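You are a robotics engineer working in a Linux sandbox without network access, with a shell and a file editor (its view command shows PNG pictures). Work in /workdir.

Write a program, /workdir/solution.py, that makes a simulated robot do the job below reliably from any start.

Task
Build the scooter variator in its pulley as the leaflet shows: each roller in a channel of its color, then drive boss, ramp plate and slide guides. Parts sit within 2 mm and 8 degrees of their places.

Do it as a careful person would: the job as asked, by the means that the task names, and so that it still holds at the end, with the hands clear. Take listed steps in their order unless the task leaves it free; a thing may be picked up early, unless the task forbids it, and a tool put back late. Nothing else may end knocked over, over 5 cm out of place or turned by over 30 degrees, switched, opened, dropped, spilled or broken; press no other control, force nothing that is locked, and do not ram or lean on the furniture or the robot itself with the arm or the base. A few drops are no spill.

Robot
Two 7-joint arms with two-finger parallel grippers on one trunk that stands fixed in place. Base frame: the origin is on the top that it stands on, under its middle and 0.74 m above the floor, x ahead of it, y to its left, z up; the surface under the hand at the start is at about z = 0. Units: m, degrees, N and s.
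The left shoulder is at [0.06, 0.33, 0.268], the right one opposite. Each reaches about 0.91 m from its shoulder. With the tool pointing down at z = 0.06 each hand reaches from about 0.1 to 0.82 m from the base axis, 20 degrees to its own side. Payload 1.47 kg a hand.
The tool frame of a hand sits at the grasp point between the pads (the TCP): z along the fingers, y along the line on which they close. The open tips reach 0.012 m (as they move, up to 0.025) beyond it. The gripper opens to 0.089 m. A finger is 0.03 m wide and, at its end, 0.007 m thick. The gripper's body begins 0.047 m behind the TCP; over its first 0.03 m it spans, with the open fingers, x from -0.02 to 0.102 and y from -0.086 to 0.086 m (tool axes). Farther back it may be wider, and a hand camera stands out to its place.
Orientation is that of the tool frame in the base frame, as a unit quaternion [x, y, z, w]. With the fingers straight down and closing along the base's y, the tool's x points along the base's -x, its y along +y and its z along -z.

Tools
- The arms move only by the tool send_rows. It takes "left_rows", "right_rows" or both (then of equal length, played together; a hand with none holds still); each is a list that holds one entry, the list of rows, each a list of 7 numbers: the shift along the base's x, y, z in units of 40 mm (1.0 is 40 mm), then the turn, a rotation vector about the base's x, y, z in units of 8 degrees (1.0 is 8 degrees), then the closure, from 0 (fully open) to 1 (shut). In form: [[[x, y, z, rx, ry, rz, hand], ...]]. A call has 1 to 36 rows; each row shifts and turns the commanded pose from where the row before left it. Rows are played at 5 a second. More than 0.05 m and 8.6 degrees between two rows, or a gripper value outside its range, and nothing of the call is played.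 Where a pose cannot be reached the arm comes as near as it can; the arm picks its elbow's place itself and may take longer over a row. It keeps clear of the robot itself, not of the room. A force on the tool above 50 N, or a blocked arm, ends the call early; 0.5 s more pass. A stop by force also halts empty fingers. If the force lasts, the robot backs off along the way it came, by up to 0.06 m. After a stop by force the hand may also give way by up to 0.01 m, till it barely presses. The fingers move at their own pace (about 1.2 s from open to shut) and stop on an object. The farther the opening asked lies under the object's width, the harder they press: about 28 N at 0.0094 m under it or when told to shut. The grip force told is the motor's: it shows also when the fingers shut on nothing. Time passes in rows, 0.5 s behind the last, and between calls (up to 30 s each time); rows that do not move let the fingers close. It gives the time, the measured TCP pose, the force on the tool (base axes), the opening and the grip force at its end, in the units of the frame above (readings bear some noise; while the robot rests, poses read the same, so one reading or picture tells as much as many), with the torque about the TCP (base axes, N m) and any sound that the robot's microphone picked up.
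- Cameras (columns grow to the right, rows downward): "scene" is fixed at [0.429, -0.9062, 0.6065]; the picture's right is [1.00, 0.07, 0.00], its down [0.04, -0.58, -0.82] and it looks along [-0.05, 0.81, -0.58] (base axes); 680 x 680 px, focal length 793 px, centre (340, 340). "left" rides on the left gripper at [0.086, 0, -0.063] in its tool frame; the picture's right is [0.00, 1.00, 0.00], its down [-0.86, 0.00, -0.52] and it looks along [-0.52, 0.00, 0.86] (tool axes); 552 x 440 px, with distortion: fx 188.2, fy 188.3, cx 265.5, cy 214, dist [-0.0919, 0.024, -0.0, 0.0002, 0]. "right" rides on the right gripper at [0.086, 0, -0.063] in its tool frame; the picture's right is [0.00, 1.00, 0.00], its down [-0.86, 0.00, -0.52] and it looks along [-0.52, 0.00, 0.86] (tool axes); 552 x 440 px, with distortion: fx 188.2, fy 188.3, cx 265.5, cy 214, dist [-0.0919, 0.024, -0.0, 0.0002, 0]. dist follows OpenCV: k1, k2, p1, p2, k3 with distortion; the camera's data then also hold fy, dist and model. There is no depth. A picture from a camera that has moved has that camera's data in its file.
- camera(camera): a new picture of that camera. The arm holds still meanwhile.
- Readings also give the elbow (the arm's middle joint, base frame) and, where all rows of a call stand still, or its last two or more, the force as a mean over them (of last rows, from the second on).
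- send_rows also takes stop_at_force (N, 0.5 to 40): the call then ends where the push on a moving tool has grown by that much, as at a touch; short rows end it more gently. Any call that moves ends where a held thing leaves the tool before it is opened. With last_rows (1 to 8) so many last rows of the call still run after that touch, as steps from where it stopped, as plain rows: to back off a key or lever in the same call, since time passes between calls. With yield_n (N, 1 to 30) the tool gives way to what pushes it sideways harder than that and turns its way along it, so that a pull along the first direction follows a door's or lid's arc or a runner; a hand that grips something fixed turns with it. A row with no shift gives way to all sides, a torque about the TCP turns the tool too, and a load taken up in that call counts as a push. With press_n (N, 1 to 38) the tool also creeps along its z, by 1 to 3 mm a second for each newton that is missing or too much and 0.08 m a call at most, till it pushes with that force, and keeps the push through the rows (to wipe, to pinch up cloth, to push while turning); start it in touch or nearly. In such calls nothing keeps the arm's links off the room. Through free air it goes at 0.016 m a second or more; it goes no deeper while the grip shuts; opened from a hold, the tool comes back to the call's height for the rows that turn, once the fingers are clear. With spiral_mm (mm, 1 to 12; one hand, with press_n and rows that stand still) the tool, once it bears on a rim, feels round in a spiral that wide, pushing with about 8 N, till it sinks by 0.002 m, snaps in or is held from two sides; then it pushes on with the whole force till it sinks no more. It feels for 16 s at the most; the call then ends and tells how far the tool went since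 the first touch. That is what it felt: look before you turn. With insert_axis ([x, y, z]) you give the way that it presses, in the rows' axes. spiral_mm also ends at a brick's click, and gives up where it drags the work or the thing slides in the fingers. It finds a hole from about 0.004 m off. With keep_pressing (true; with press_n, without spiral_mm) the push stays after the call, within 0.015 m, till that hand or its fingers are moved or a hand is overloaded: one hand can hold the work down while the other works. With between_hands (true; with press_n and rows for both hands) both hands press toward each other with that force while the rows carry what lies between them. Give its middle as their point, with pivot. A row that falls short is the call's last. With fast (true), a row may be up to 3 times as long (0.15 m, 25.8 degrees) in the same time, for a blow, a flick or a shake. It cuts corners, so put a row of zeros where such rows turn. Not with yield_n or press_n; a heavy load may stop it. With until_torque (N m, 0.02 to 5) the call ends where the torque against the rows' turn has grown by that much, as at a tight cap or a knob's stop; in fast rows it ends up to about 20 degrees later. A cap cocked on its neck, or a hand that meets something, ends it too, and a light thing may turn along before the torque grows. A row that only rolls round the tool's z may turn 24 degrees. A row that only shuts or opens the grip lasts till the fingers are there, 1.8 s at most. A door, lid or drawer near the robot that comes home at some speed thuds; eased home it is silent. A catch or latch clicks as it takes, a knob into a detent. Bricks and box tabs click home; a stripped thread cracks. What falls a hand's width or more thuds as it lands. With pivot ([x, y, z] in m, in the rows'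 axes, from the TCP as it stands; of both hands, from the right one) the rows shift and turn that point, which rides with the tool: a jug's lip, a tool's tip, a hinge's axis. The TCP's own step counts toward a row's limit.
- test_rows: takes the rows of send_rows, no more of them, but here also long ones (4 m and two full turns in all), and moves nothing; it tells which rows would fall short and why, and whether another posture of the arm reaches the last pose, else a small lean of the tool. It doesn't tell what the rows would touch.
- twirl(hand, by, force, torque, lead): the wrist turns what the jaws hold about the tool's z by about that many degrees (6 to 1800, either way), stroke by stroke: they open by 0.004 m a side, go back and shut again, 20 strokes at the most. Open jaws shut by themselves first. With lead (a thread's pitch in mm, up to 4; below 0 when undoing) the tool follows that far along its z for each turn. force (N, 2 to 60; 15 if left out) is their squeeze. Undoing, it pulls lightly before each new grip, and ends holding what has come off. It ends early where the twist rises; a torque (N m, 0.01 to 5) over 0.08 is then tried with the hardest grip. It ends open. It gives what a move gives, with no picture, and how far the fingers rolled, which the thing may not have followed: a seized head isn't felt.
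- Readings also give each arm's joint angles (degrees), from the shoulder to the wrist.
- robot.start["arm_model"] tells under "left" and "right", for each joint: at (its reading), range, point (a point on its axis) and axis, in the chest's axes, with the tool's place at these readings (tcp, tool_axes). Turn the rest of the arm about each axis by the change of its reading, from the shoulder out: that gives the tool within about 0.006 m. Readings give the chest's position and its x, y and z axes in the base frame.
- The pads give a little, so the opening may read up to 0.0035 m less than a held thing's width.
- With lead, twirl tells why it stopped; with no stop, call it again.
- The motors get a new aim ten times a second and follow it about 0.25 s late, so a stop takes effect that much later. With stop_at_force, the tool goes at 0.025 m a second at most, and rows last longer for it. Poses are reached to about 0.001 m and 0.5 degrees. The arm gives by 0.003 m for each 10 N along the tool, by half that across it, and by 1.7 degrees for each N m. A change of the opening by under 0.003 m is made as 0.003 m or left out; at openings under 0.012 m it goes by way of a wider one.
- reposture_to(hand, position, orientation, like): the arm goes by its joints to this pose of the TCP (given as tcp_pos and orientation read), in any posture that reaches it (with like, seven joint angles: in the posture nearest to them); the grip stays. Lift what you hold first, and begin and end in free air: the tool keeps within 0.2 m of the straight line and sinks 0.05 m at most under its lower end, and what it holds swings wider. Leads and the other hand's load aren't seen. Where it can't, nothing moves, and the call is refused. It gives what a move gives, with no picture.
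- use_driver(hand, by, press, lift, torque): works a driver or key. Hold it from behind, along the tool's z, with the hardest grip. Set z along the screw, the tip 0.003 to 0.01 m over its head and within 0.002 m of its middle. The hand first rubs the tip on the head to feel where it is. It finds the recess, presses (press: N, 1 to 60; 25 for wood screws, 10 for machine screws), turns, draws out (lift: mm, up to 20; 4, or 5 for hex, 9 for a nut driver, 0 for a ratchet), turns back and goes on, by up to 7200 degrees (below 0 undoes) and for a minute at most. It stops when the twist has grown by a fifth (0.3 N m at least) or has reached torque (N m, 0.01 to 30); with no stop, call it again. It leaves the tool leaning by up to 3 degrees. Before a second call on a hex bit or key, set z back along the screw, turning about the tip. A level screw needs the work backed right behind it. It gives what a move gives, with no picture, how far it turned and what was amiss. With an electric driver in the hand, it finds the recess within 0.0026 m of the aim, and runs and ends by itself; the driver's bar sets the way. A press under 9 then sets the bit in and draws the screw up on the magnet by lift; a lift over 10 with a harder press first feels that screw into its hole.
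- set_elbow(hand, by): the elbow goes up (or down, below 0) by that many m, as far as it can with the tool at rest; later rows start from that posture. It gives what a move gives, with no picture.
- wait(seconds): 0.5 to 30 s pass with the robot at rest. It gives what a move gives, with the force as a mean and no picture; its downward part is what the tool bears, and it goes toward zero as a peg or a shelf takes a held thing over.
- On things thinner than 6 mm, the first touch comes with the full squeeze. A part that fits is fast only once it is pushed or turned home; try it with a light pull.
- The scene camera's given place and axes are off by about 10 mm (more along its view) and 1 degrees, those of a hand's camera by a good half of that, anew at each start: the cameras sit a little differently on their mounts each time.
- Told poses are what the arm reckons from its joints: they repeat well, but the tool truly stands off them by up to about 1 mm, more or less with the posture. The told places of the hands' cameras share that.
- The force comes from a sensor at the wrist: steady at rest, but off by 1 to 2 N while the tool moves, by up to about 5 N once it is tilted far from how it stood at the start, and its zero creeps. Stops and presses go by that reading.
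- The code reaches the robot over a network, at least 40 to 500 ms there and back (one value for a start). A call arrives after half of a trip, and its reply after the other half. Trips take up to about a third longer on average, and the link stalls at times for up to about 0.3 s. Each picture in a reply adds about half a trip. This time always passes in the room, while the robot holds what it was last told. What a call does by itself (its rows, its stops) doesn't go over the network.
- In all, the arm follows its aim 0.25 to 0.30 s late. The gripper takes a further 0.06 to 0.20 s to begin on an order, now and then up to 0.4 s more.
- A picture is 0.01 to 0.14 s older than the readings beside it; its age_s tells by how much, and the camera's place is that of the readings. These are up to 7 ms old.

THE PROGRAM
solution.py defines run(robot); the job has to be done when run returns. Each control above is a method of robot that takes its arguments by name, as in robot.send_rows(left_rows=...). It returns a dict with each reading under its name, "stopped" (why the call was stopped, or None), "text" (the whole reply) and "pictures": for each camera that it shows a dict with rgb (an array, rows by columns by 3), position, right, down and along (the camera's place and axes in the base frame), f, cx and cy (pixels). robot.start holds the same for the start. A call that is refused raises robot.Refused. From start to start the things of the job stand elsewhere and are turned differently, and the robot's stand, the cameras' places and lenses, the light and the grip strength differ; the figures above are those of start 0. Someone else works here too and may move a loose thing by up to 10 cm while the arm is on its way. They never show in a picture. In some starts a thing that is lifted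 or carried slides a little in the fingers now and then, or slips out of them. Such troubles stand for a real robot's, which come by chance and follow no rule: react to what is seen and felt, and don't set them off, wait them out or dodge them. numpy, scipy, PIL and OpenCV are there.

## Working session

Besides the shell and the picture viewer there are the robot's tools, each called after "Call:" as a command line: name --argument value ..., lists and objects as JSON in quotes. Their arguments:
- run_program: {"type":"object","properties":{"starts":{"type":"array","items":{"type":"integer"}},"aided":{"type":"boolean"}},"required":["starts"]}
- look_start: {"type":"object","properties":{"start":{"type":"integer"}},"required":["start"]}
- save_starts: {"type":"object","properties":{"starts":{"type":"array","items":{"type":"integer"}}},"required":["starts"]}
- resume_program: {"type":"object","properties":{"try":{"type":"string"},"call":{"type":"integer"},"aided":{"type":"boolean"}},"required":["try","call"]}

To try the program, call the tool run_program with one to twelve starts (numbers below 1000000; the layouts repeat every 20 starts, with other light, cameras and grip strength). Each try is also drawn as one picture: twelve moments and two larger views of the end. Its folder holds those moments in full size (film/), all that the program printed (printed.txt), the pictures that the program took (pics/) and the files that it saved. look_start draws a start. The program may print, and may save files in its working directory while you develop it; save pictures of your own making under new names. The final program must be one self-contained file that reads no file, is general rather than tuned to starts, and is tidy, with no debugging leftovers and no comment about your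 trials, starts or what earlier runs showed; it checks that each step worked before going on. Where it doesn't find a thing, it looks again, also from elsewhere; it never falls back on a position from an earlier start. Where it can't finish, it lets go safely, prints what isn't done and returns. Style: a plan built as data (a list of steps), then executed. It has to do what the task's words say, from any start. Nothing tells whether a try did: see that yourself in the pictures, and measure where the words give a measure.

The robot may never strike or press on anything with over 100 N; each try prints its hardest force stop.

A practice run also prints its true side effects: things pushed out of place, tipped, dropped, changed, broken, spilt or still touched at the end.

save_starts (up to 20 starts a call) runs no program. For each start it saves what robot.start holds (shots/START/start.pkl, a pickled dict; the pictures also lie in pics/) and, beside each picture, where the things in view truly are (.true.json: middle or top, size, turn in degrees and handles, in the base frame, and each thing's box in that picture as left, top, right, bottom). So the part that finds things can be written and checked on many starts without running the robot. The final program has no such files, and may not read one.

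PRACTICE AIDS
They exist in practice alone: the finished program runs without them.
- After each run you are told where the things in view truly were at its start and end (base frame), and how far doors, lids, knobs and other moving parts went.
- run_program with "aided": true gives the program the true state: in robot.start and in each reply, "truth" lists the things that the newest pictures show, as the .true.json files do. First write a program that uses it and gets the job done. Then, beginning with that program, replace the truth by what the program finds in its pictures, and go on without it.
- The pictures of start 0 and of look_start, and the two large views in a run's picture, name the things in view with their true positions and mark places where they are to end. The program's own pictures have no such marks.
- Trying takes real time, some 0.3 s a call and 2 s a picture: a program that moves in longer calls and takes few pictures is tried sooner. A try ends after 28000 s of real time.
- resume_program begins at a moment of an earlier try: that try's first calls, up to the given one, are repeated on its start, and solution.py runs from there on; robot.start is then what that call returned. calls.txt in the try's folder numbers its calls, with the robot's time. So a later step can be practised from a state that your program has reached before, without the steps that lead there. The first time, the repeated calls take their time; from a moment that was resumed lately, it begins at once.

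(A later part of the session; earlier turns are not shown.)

View /tmp/m_scene0.png

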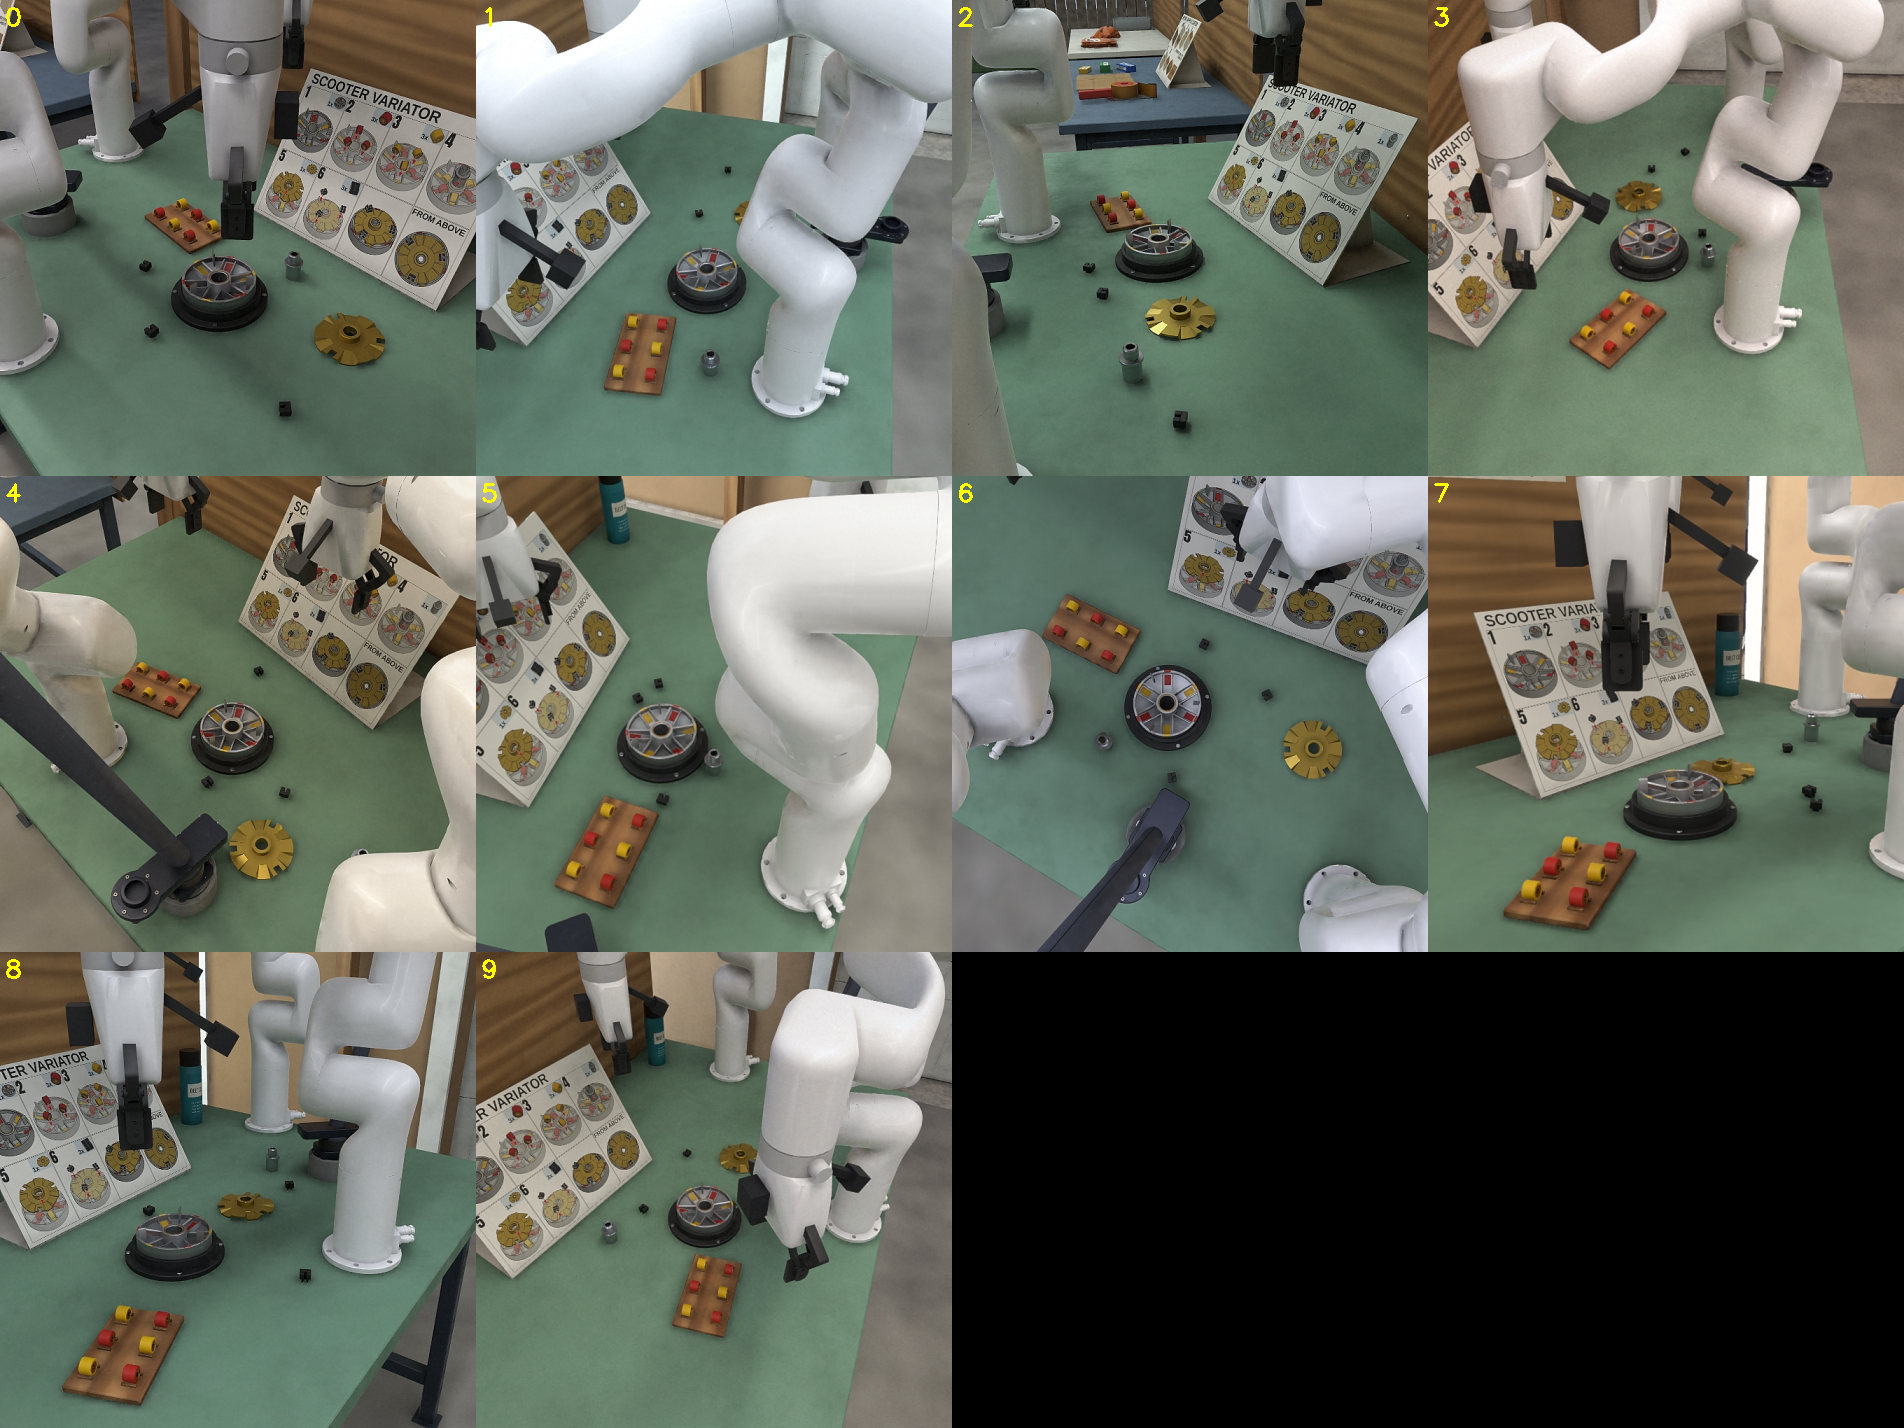

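View /tmp/m_scene1.png

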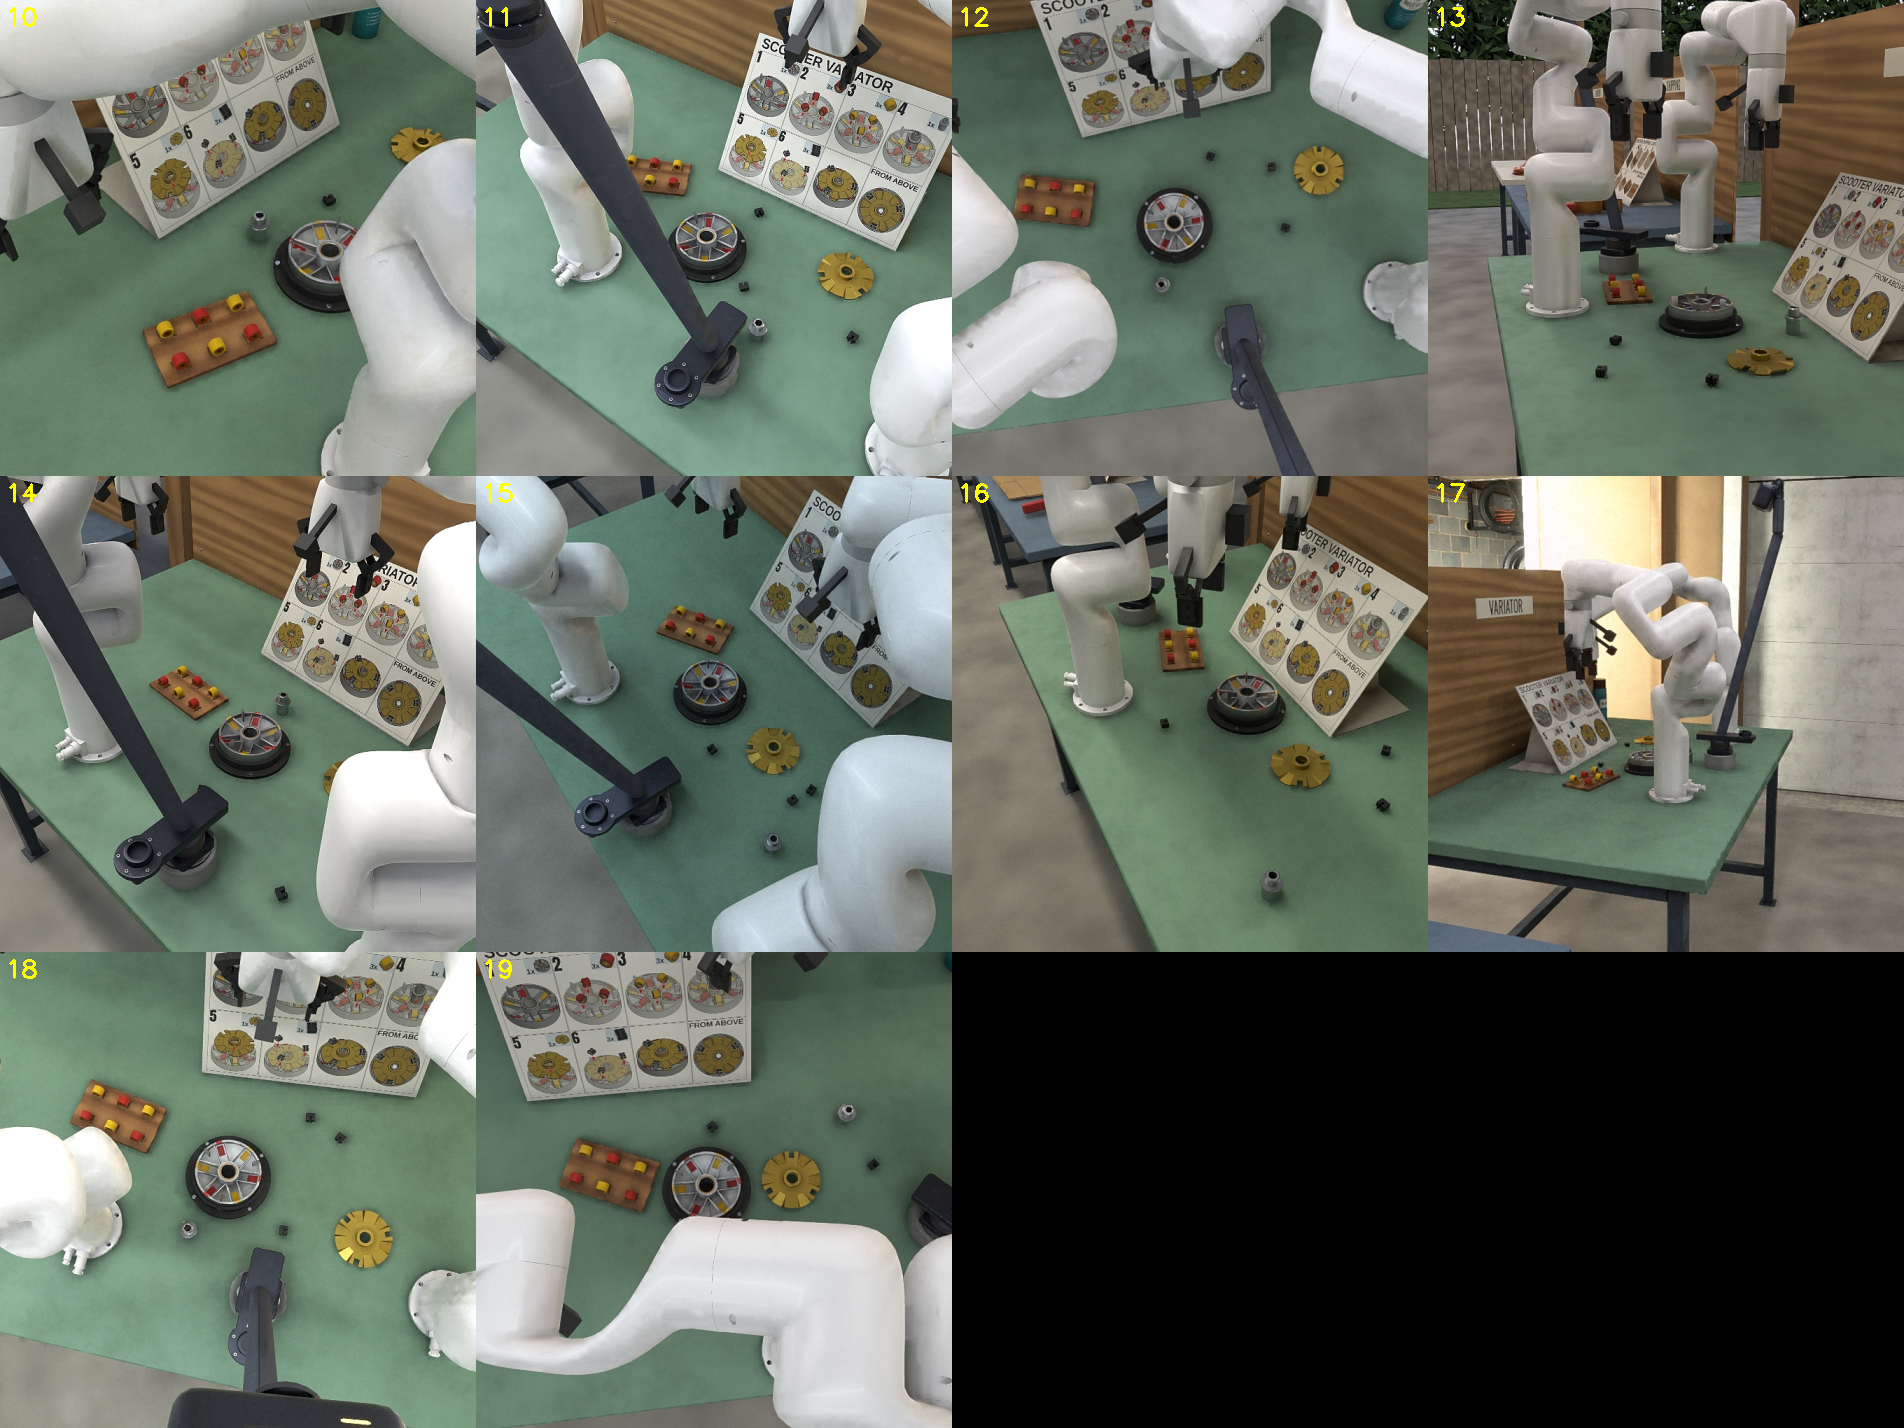

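```bash
mkdir -p /workdir/dev && cd /workdir && cat > dev/explib.py <<'E'
import numpy as np, pickle, time
from scipy.spatial.transform import Rotation as Rot
def down(yaw):
    "tool pointing down; yaw = heading of the camera's look (tool -x)"
    return Rot.from_euler('z',yaw,degrees=True)*Rot.from_quat([0,1,0,0])
class Arm:
    def __init__(s,robot,side):
        s.r=robot; s.side=side; s.c=0.0; s.take(robot.start); s.log=[]
    def take(s,d):
        s.d=d; s.p=np.array(d[s.side+'_tcp_pos']); s.R=Rot.from_quat(d[s.side+'_orientation']); s.q=d[s.side+'_joint angles']
        s.w=d[s.side+'_gripper_width']; s.f=np.array(d[s.side+'_wrist_force'])
    def rows(s,p,R,step=0.04,turn=8):
        dp=np.array(p)-s.p; rv=np.degrees((R*s.R.inv()).as_rotvec())
        n=int(max(1,np.ceil(np.linalg.norm(dp)/step),np.ceil(np.linalg.norm(rv)/turn)))
        return [[*map(float,dp/n/0.04),*map(float,rv/n/8),s.c]]*n
    def go(s,p,R=None,step=0.04,**k):
        R=s.R if R is None else R
        rows=s.rows(p,R,step)
        while rows:
            d=s.r.send_rows(**{s.side+'_rows':[rows[:36]]},**k); rows=rows[36:]; s.take(d)
            if d['stopped']: break
        print('go',np.round(p,4),'err',np.round((s.p-p)*1000,1),round(np.degrees((R*s.R.inv()).magnitude()),2),'q',s.q,'f',s.f,d['stopped'],list(d.get('pictures',{})))
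        return d
    def grip(s,c):
        s.c=c; d=s.r.send_rows(**{s.side+'_rows':[[[0,0,0,0,0,0,c]]]}); s.take(d); print('grip',c,s.w,d[s.side+'_finger_force'],d['time']); return d
    def snap(s,tag):
        d=s.r.camera(camera=s.side); s.take(d); pic=d['pictures'][s.side]
        s.log.append(dict(tag=tag,pic=pic,p=s.p,quat=s.R.as_quat(),q=s.q,w=s.w,truth=d.get('truth')))
        return d
    def look(s,target,yaw,dist,tilt=0,tag=''):
        "camera looks at target from dist; tilt: 0 = tool upright (31 deg off vertical)"
        R=down(yaw)*Rot.from_euler('y',tilt,degrees=True)
        cam=np.array(target)-R.apply([-0.518,0,0.855])*dist
        s.go(cam-R.apply([0.086,0,-0.063]),R); return s.snap(tag)
    def save(s,name='log.pkl'):
        pickle.dump(s.log,open(name,'wb'))
E
cat > dev/e1.py <<'E'
def run(robot):
    T=robot.start['truth']
    print(T if not isinstance(T,list) else T[:2])
    th=T['things'] if isinstance(T,dict) and 'things' in T else T
    get=lambda n:[np.array(t['centre']) for t in th if t['name']==n]
    L=Arm(robot,'left'); L.go([0.3,0.4,0.35],down(0))
    a=Arm(robot,'right')
    P=get('variator pulley')[0]
    d=a.go([0.36,-0.25,0.25],down(0)); print(d['text'])
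    for c in (0.2,0.4,0.6,0.7,0.8,0.85,1.0,0.0): a.grip(c); a.snap('grip%.2f'%c)
    for yaw in (0,-45,-90,45,90):
        a.look(P+[0,0,0.01],yaw,0.15,0,'pulley')
    a.go([0.36,-0.25,0.2],down(0))
    a.look(P+[0,0,0.01],0,0.15,31,'pulleytop')
    a.go([0.36,-0.25,0.2],down(0))
    for n,i,h in (('slide guide',2,0.12),('ramp plate',0,0.13),('drive boss',0,0.135)):
        c=get(n)[i]
        for yaw in (0,-45,-90,45):
            a.look(c,yaw,h,0,n)
        a.go(a.p+[0,0,0.1],down(0))
    a.save()
E
cat dev/explib.py dev/e1.py > solution.py
```

```text
(no output)
```

Call:
run_program --starts '[0]' --aided true

```text
start 0: the program crashed; ended at 7 s after 4 calls; force stops 0; side effects: none; picture: runs/002_start0/film.png
truly, at the start (base frame, m): red roller middle [0.218, 0.021, 0.02], turned -48.0 degrees; yellow roller middle [0.253, -0.018, 0.02], turned -48.0 degrees; red roller middle [0.288, -0.056, 0.02], turned -48.0 degrees; yellow roller middle [0.258, 0.057, 0.02], turned -48.0 degrees; red roller middle [0.293, 0.019, 0.02], turned -48.0 degrees; yellow roller middle [0.328, -0.02, 0.02], turned -48.0 degrees; drive boss middle [0.48, -0.143, 0.025], turned 144.0 degrees; ramp plate middle [0.562, -0.293, 0.01], turned -159.0 degrees; slide guide middle [0.22, -0.14, 0.008], turned 153.0 degrees; slide guide middle [0.261, -0.301, 0.008], turned 139.0 degrees; slide guide middle [0.463, -0.434, 0.008], turned -175.0 degrees; leaflet middle [0.622, -0.009, 0.133], turned -44.0 degrees; variator pulley middle [0.357, -0.209, 0.035], turned -45.0 degrees; roller rest middle [0.273, 0.0, 0.007], turned -48.0 degrees
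truly, at the end (base frame, m): red roller middle [0.218, 0.021, 0.02], turned -48.0 degrees; yellow roller middle [0.253, -0.018, 0.02], turned -48.0 degrees; red roller middle [0.288, -0.056, 0.02], turned -48.0 degrees; yellow roller middle [0.258, 0.057, 0.02], turned -48.0 degrees; red roller middle [0.293, 0.019, 0.02], turned -48.0 degrees; yellow roller middle [0.328, -0.02, 0.02], turned -48.0 degrees; drive boss middle [0.48, -0.143, 0.025], turned 144.0 degrees; ramp plate middle [0.562, -0.293, 0.01], turned -159.0 degrees; slide guide middle [0.22, -0.14, 0.008], turned 153.0 degrees; slide guide middle [0.261, -0.301, 0.008], turned 139.0 degrees; slide guide middle [0.463, -0.434, 0.008], turned -175.0 degrees; variator pulley middle [0.357, -0.209, 0.035], turned -45.0 degrees; roller rest middle [0.273, 0.0, 0.007], turned -48.0 degrees; leaflet middle [0.622, -0.009, 0.133], turned -44.0 degrees
[{'name': 'red roller', 'centre': [0.218, 0.021, 0.02], 'size': [0.02, 0.02, 0.015], 'yaw': -48.0, 'tilt': 90, 'foot_top_z': [0.009, 0.031]}, {'name': 'yellow roller', 'centre': [0.253, -0.018, 0.02], 'size': [0.02, 0.02, 0.015], 'yaw': -48.0, 'tilt': 90, 'foot_top_z': [0.009, 0.031]}]
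go [0.3  0.4  0.35] err [-0.4  0.  -0.7] 0.26 q [35.9, -55.0, -28.4, 132.1, -23.1, 98.6, -165.0] f [ 0.1  0.2 -0.2] None []
go [ 0.36 -0.25  0.25] err [-0.5 -0.3  0.3] 0.28 q [-40.6, -47.7, 42.8, 141.1, 30.5, 79.4, 165.1] f [-0.1 -0.3  0.2] None []
time: 4.8
left_tcp_pos: [0.2998, 0.3996, 0.3496]
left_orientation: [-0.001, 1.0, 0.0, 0.0]
left_wrist_force: [0.0, 0.2, -0.3]
left_ft_torque: [-0.03, 0.0, 0.0]
left_gripper_width: 0.0887
left_finger_force: 0.2
left_joint angles: [35.9, -54.9, -28.3, 132.0, -23.0, 98.7, -164.9]
left_elbow: [-0.098, 0.4751, 0.4741]
right_tcp_pos: [0.3595, -0.2503, 0.2503]
right_orientation: [-0.001, 1.0, -0.002, 0.001]
right_wrist_force: [-0.1, -0.3, 0.2]
right_ft_torque: [0.05, -0.03, 0.01]
right_gripper_width: 0.0887
right_finger_force: 0.1
right_joint angles: [-40.6, -47.7, 42.8, 141.1, 30.5, 79.4, 165.1]
right_elbow: [-0.0621, -0.1791, 0.4941]
right joints allow a turn about the tool's z of: [60.0, -360.0]
chest position: [-0.0001, -0.0001, 0.2678]
chest axes: [[1.0, 0.0, 0.0], [0.0, 1.0, 0.0], [0.0, 0.0, 1.0]]
grip 0.2 0.0707 0.0 6.2
Traceback (most recent call last):
  File "solution.py", line 46, in run
    for c in (0.2,0.4,0.6,0.7,0.8,0.85,1.0,0.0): a.grip(c); a.snap('grip%.2f'%c)
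                                                            ~~~~~~^^^^^^^^^^^^^^
  File "solution.py", line 27, in snap
    d=s.r.camera(camera=s.side); s.take(d); pic=d['pictures'][s.side]
                                 ~~~~~~^^^
  File "solution.py", line 10, in take
    s.d=d; s.p=np.array(d[s.side+'_tcp_pos']); s.R=Rot.from_quat(d[s.side+'_orientation']); s.q=d[s.side+'_joint angles']
                        ~^^^^^^^^^^^^^^^^^^^
KeyError: 'right_tcp_pos'
```

```bash
cd /workdir && sed -i "s/d=s.r.camera(camera=s.side); s.take(d); pic/d=s.r.camera(camera=s.side); pic/" dev/explib.py && sed -i "s/    a.save()/    print(a.snap('x').keys()); a.save()/" dev/e1.py && cat dev/explib.py dev/e1.py > solution.py
```

```text
(no output)
```

Call:
run_program --starts '[0]' --aided true

```text
start 0: the program ran to its end; ended at 68 s after 60 calls; force stops 0; side effects: none; picture: runs/003_start0/film.png
truly, at the start (base frame, m): red roller middle [0.218, 0.021, 0.02], turned -48.0 degrees; yellow roller middle [0.253, -0.018, 0.02], turned -48.0 degrees; red roller middle [0.288, -0.056, 0.02], turned -48.0 degrees; yellow roller middle [0.258, 0.057, 0.02], turned -48.0 degrees; red roller middle [0.293, 0.019, 0.02], turned -48.0 degrees; yellow roller middle [0.328, -0.02, 0.02], turned -48.0 degrees; drive boss middle [0.48, -0.143, 0.025], turned 144.0 degrees; ramp plate middle [0.562, -0.293, 0.01], turned -159.0 degrees; slide guide middle [0.22, -0.14, 0.008], turned 153.0 degrees; slide guide middle [0.261, -0.301, 0.008], turned 139.0 degrees; slide guide middle [0.463, -0.434, 0.008], turned -175.0 degrees; leaflet middle [0.622, -0.009, 0.133], turned -44.0 degrees; variator pulley middle [0.357, -0.209, 0.035], turned -45.0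 degrees; roller rest middle [0.273, 0.0, 0.007], turned -48.0 degrees
truly, at the end (base frame, m): red roller middle [0.218, 0.021, 0.02], turned -48.0 degrees; yellow roller middle [0.253, -0.018, 0.02], turned -48.0 degrees; red roller middle [0.288, -0.056, 0.02], turned -48.0 degrees; yellow roller middle [0.258, 0.057, 0.02], turned -48.0 degrees; red roller middle [0.293, 0.019, 0.02], turned -48.0 degrees; yellow roller middle [0.328, -0.02, 0.02], turned -48.0 degrees; drive boss middle [0.48, -0.143, 0.025], turned 144.0 degrees; ramp plate middle [0.562, -0.293, 0.01], turned -159.0 degrees; slide guide middle [0.22, -0.14, 0.008], turned 153.0 degrees; slide guide middle [0.261, -0.301, 0.008], turned 139.0 degrees; slide guide middle [0.463, -0.434, 0.008], turned -175.0 degrees; leaflet middle [0.622, -0.009, 0.133], turned -44.0 degrees; variator pulley middle [0.357, -0.209, 0.035], turned -45.0 degrees; roller rest middle [0.273, 0.0, 0.007], turned -48.0 degrees
 0.1103] err [ 0.1 -0.6 -1. ] 0.16 q [-44.8, -43.9, 69.1, 152.3, 49.4, 58.4, 75.8] f [0. 0. 0.] None []
go [ 0.36 -0.25  0.2 ] err [-0.5  0.1  1. ] 0.49 q [-57.8, -64.3, 56.2, 145.4, 49.1, 85.7, 150.4] f [ 0.  -0.4  0. ] None []
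go [ 0.3977 -0.209   0.0967] err [ 0.4  0.2 -0.8] 0.45 q [-96.7, -51.7, 99.2, 117.9, 45.2, 95.3, 157.4] f [ 0.2 -0.2 -0.3] None []
go [ 0.36 -0.25  0.2 ] err [-0.5 -0.1  0.8] 0.47 q [-56.0, -62.7, 55.8, 145.7, 47.7, 83.9, 151.9] f [-0.1 -0.2  0.1] None []
go [ 0.4868 -0.434   0.0476] err [ 0.7 -0.8  0. ] 0.34 q [-120.9, -44.6, 105.1, 130.2, 57.6, 53.3, 126.3] f [ 0.3 -0.5  0.2] None []
go [ 0.4799 -0.4509  0.0476] err [ 0.  -0.  -0.5] 0.23 q [-120.6, -51.7, 101.1, 130.2, 63.9, 59.1, 165.6] f [-0.1  0.3  0.2] None []
go [ 0.463  -0.4578  0.0476] err [ 9.6  5.7 -0.6] 27.23 q [-117.4, -86.7, 87.2, 129.9, 85.5, 90.0, 175.3] f [-0.3  0.   0.1] None []
go [ 0.4799 -0.4171  0.0476] err [-0.2  0.5 -1.1] 0.21 q [-112.3, -83.5, 88.3, 130.3, 83.9, 87.1, 72.2] f [-0.2  0.1  0.1] None []
go [ 0.4797 -0.4166  0.1465] err [-0.2 -0.3  0.7] 0.38 q [-113.4, -80.9, 74.1, 126.2, 73.0, 97.1, 118.3] f [0.3 0.  0.1] None []
go [ 0.5807 -0.293   0.0581] err [ 0.3 -0.4 -0.6] 0.43 q [-111.4, -86.5, 87.0, 109.3, 85.4, 91.8, 139.2] f [0.1 0.2 0. ] None []
go [ 0.5752 -0.3062  0.0581] err [ 0.2  2.4 -0. ] 6.84 q [-111.1, -87.8, 86.1, 111.5, 86.6, 92.4, 175.5] f [0.  0.1 0.2] None []
go [ 0.562  -0.3117  0.0581] err [13.5  8.   0.1] 51.94 q [-111.1, -87.8, 86.1, 111.4, 86.6, 92.4, 175.4] f [0.1 0.1 0.1] None []
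go [ 0.5752 -0.2798  0.0581] err [-0.3  0.6  0.4] 0.29 q [-109.1, -85.3, 87.4, 110.7, 84.9, 90.9, 94.9] f [0.  0.2 0.4] None []
go [ 0.5749 -0.2792  0.1585] err [ 0.5 -1.1  0.1] 0.23 q [-110.9, -80.8, 76.3, 106.1, 77.3, 100.4, 141.0] f [0.2 0.3 0.3] None []
go [ 0.4961 -0.143   0.0774] err [-0.5  0.1 -0.3] 0.16 q [-85.2, -90.2, 81.6, 120.1, 86.0, 97.3, 154.6] f [-0.3  0.2  0.2] None []
go [ 0.4914 -0.1544  0.0774] err [ 1.6  7.3 -0. ] 23.22 q [-87.2, -99.6, 76.7, 120.5, 91.6, 106.6, 175.4] f [0.  0.1 0.4] None []
go [ 0.48   -0.1591  0.0774] err [13.1 12.2 -0. ] 68.33 q [-87.2, -99.5, 76.7, 120.5, 91.6, 106.6, 175.3] f [0.  0.1 0.3] None []
go [ 0.4914 -0.1316  0.0774] err [ 0.5 -0.4  0.2] 0.29 q [-85.1, -96.1, 78.6, 119.7, 89.5, 102.8, 110.6] f [0.3 0.  0.5] None []
go [ 0.4919 -0.132   0.1776] err [-0.2  0.1  0.3] 0.65 q [-88.9, -89.9, 66.9, 114.1, 80.2, 110.6, 155.5] f [0.  0.2 0.3] None []
dict_keys(['stopped', 'text', 'taken', 'truth', 'pictures'])
```

```bash
cd /workdir; ls runs/003_start0 runs/003_start0/pics | head -30; head -20 runs/003_start0/printed.txt; cat > dev/vw.py <<'E'
import pickle,sys,cv2,numpy as np
def load(run,name='log.pkl'):
    import glob
    return pickle.load(open(glob.glob(f'/workdir/runs/{int(run):03d}_*/{name}')[0],'rb'))
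def mont(ims,n,path='/tmp/a.png'):
    ims=list(ims)
    while len(ims)%n: ims.append(np.zeros_like(ims[0]))
    cv2.imwrite(path,np.vstack([np.hstack(ims[i:i+n]) for i in range(0,len(ims),n)])[:,:,::-1])
def crop(im,cx,cy,h,z,gamma=1):
    c=cv2.getRectSubPix(im,(2*h,2*h),(cx,cy))
    c=cv2.resize(c,None,fx=z,fy=z,interpolation=cv2.INTER_CUBIC)
    return (255*(c/255.)**gamma).astype(np.uint8)
E
python3 -c "
import sys; sys.path.insert(0,'dev')
from vw import *
L=load(3)
print([l['tag'] for l in L])
mont([crop(L[i]['pic']['rgb'],265,214,110,4,.8) for i in (8,10,12,13)],2)
mont([L[i]['pic']['rgb'] for i in (7,4,6,13,14,18)],3,'/tmp/b.png')
"
```

```text
runs/003_start0:
calls.txt
film
film.png
log.pkl
pics
printed.txt
solution.py

runs/003_start0/pics:
000_left.json
000_left.png
000_right.json
000_right.png
000_scene.json
000_scene.png
005_right.json
005_right.png
007_right.json
007_right.png
009_right.json
009_right.png
011_right.json
011_right.png
014_right.json
014_right.png
016_right.json
016_right.png
018_right.json
018_right.png
[{'name': 'red roller', 'centre': [0.218, 0.021, 0.02], 'size': [0.02, 0.02, 0.015], 'yaw': -48.0, 'tilt': 90, 'foot_top_z': [0.009, 0.031]}, {'name': 'yellow roller', 'centre': [0.253, -0.018, 0.02], 'size': [0.02, 0.02, 0.015], 'yaw': -48.0, 'tilt': 90, 'foot_top_z': [0.009, 0.031]}]
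go [0.3  0.4  0.35] err [ 0.1  0.  -0.7] 0.26 q [35.8, -54.9, -28.4, 132.0, -23.0, 98.5, -165.0] f [ 0.   0.3 -0.2] None []
go [ 0.36 -0.25  0.25] err [-0.5 -0.4 -0.7] 0.26 q [-40.6, -47.7, 42.8, 141.2, 30.6, 79.2, 165.1] f [ 0.  -0.4  0.1] None []
time: 4.8
left_tcp_pos: [0.3001, 0.4, 0.3493]
left_orientation: [-0.001, 1.0, 0.0, 0.0]
left_wrist_force: [-0.1, 0.2, -0.2]
left_ft_torque: [-0.03, -0.01, 0.0]
left_gripper_width: 0.0887
left_finger_force: 0.2
left_joint angles: [35.8, -54.8, -28.3, 132.0, -23.0, 98.6, -165.0]
left_elbow: [-0.098, 0.4751, 0.4751]
right_tcp_pos: [0.3595, -0.2504, 0.2493]
right_orientation: [0.0, 1.0, -0.002, 0.001]
right_wrist_force: [0.0, -0.4, 0.1]
right_ft_torque: [0.06, -0.01, 0.0]
right_gripper_width: 0.0887
right_finger_force: 0.1
right_joint angles: [-40.6, -47.7, 42.8, 141.2, 30.6, 79.2, 165.1]
right_elbow: [-0.0621, -0.1791, 0.4941]
['grip0.20', 'grip0.40', 'grip0.60', 'grip0.70', 'grip0.80', 'grip0.85', 'grip1.00', 'grip0.00', 'pulley', 'pulley', 'pulley', 'pulley', 'pulley', 'pulleytop', 'slide guide', 'slide guide', 'slide guide', 'slide guide', 'ramp plate', 'ramp plate', 'ramp plate', 'ramp plate', 'drive boss', 'drive boss', 'drive boss', 'drive boss', 'x']
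```

View /tmp/a.png

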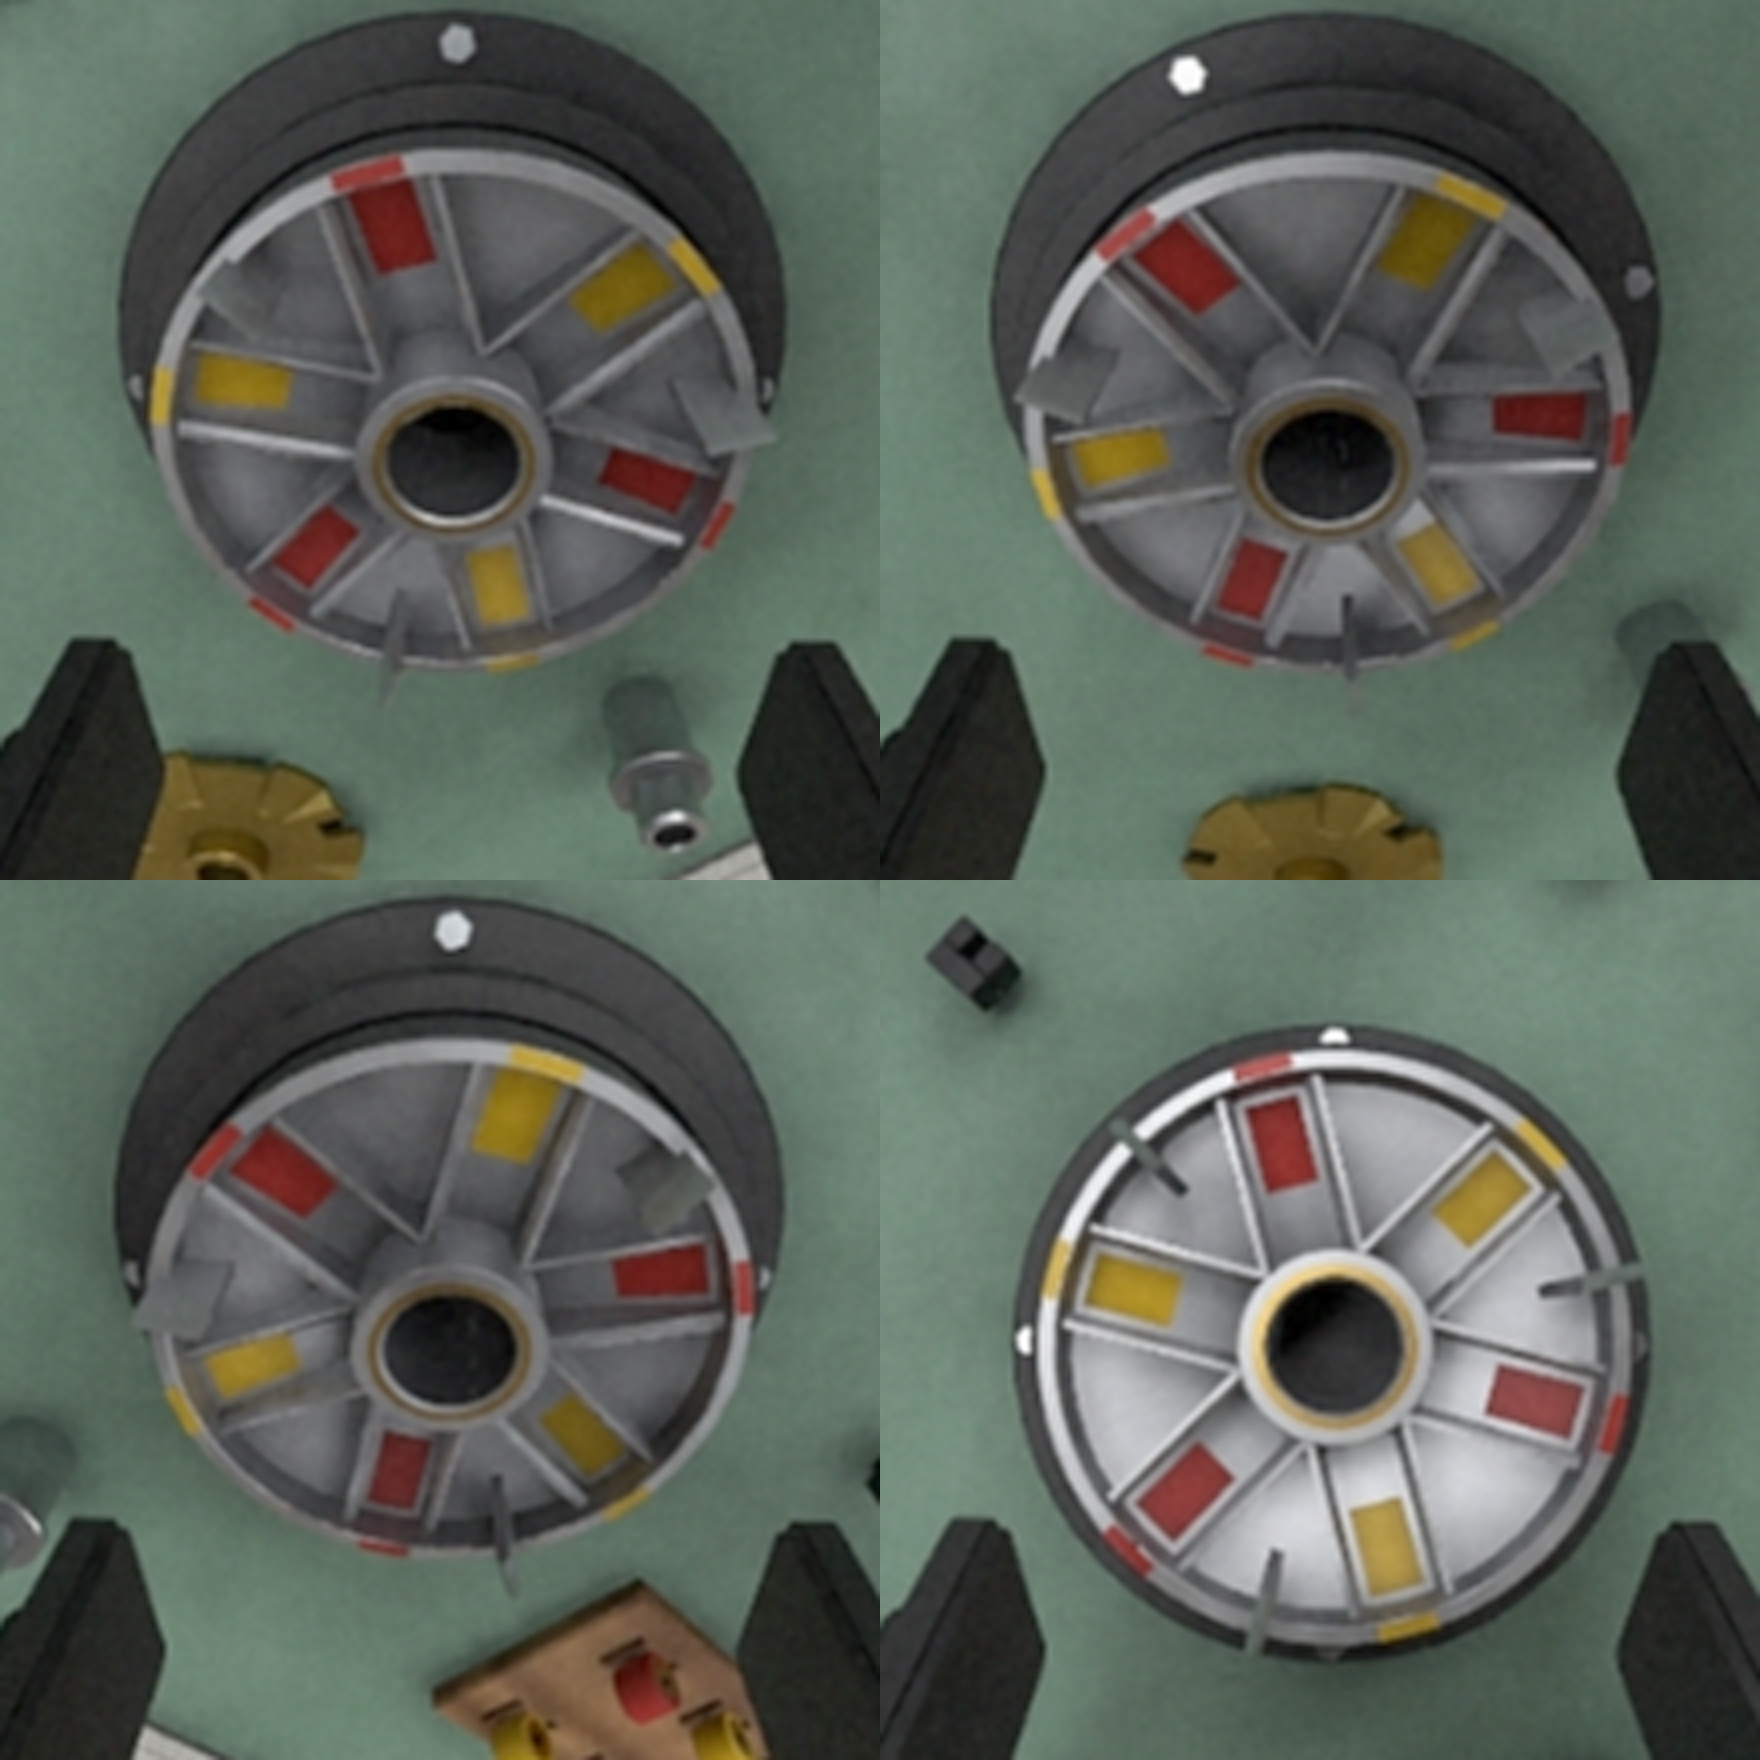

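View /tmp/b.png

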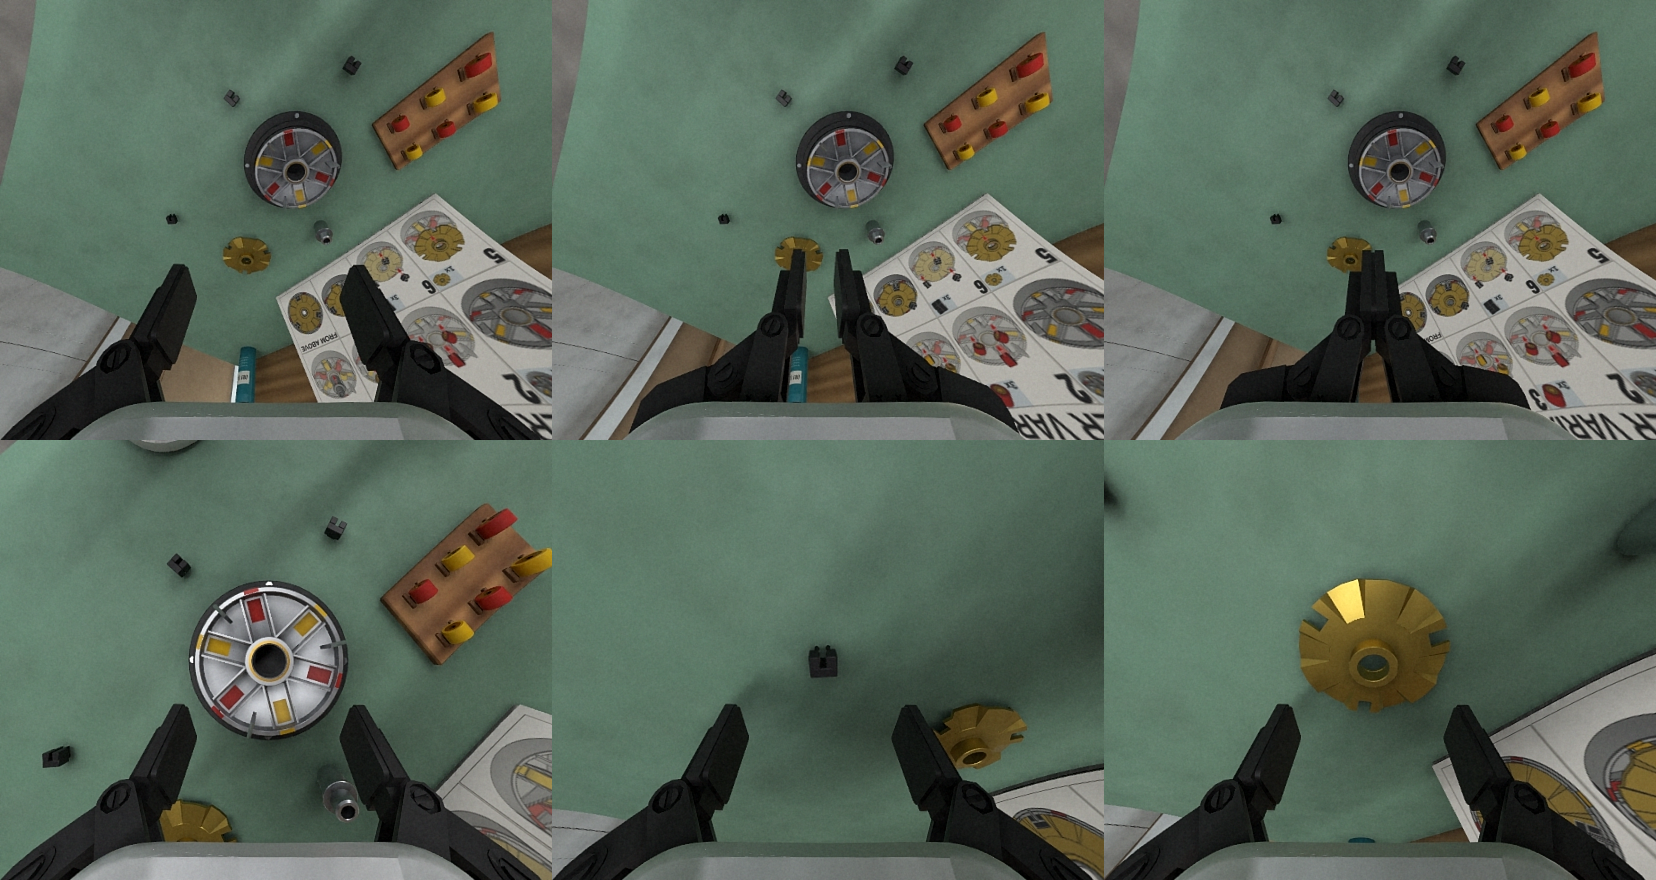

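```bash
cd /workdir; python3 -c "
import sys; sys.path.insert(0,'dev')
from vw import *
L=load(3)
mont([crop(L[i]['pic']['rgb'],270,220,25,8,.5) for i in (14,15,16,17)]+[crop(L[i]['pic']['rgb'],270,220,50,4,.7) for i in (22,23,24,25)]+[crop(L[i]['pic']['rgb'],270,210,100,2,.7) for i in (18,19,20,21)],4)
"; grep grip runs/003_start0/printed.txt | grep -v _grip
```

```text
grip 0.2 0.0707 0.1 6.2
grip 0.4 0.0529 0.0 8.1
grip 0.6 0.036 0.0 9.7
grip 0.7 0.0269 0.0 11.1
grip 0.8 0.018 0.0 12.5
grip 0.85 0.0128 0.1 13.9
grip 1.0 0.0 22.9 15.6
grip 0.0 0.0884 0.1 18.0
```

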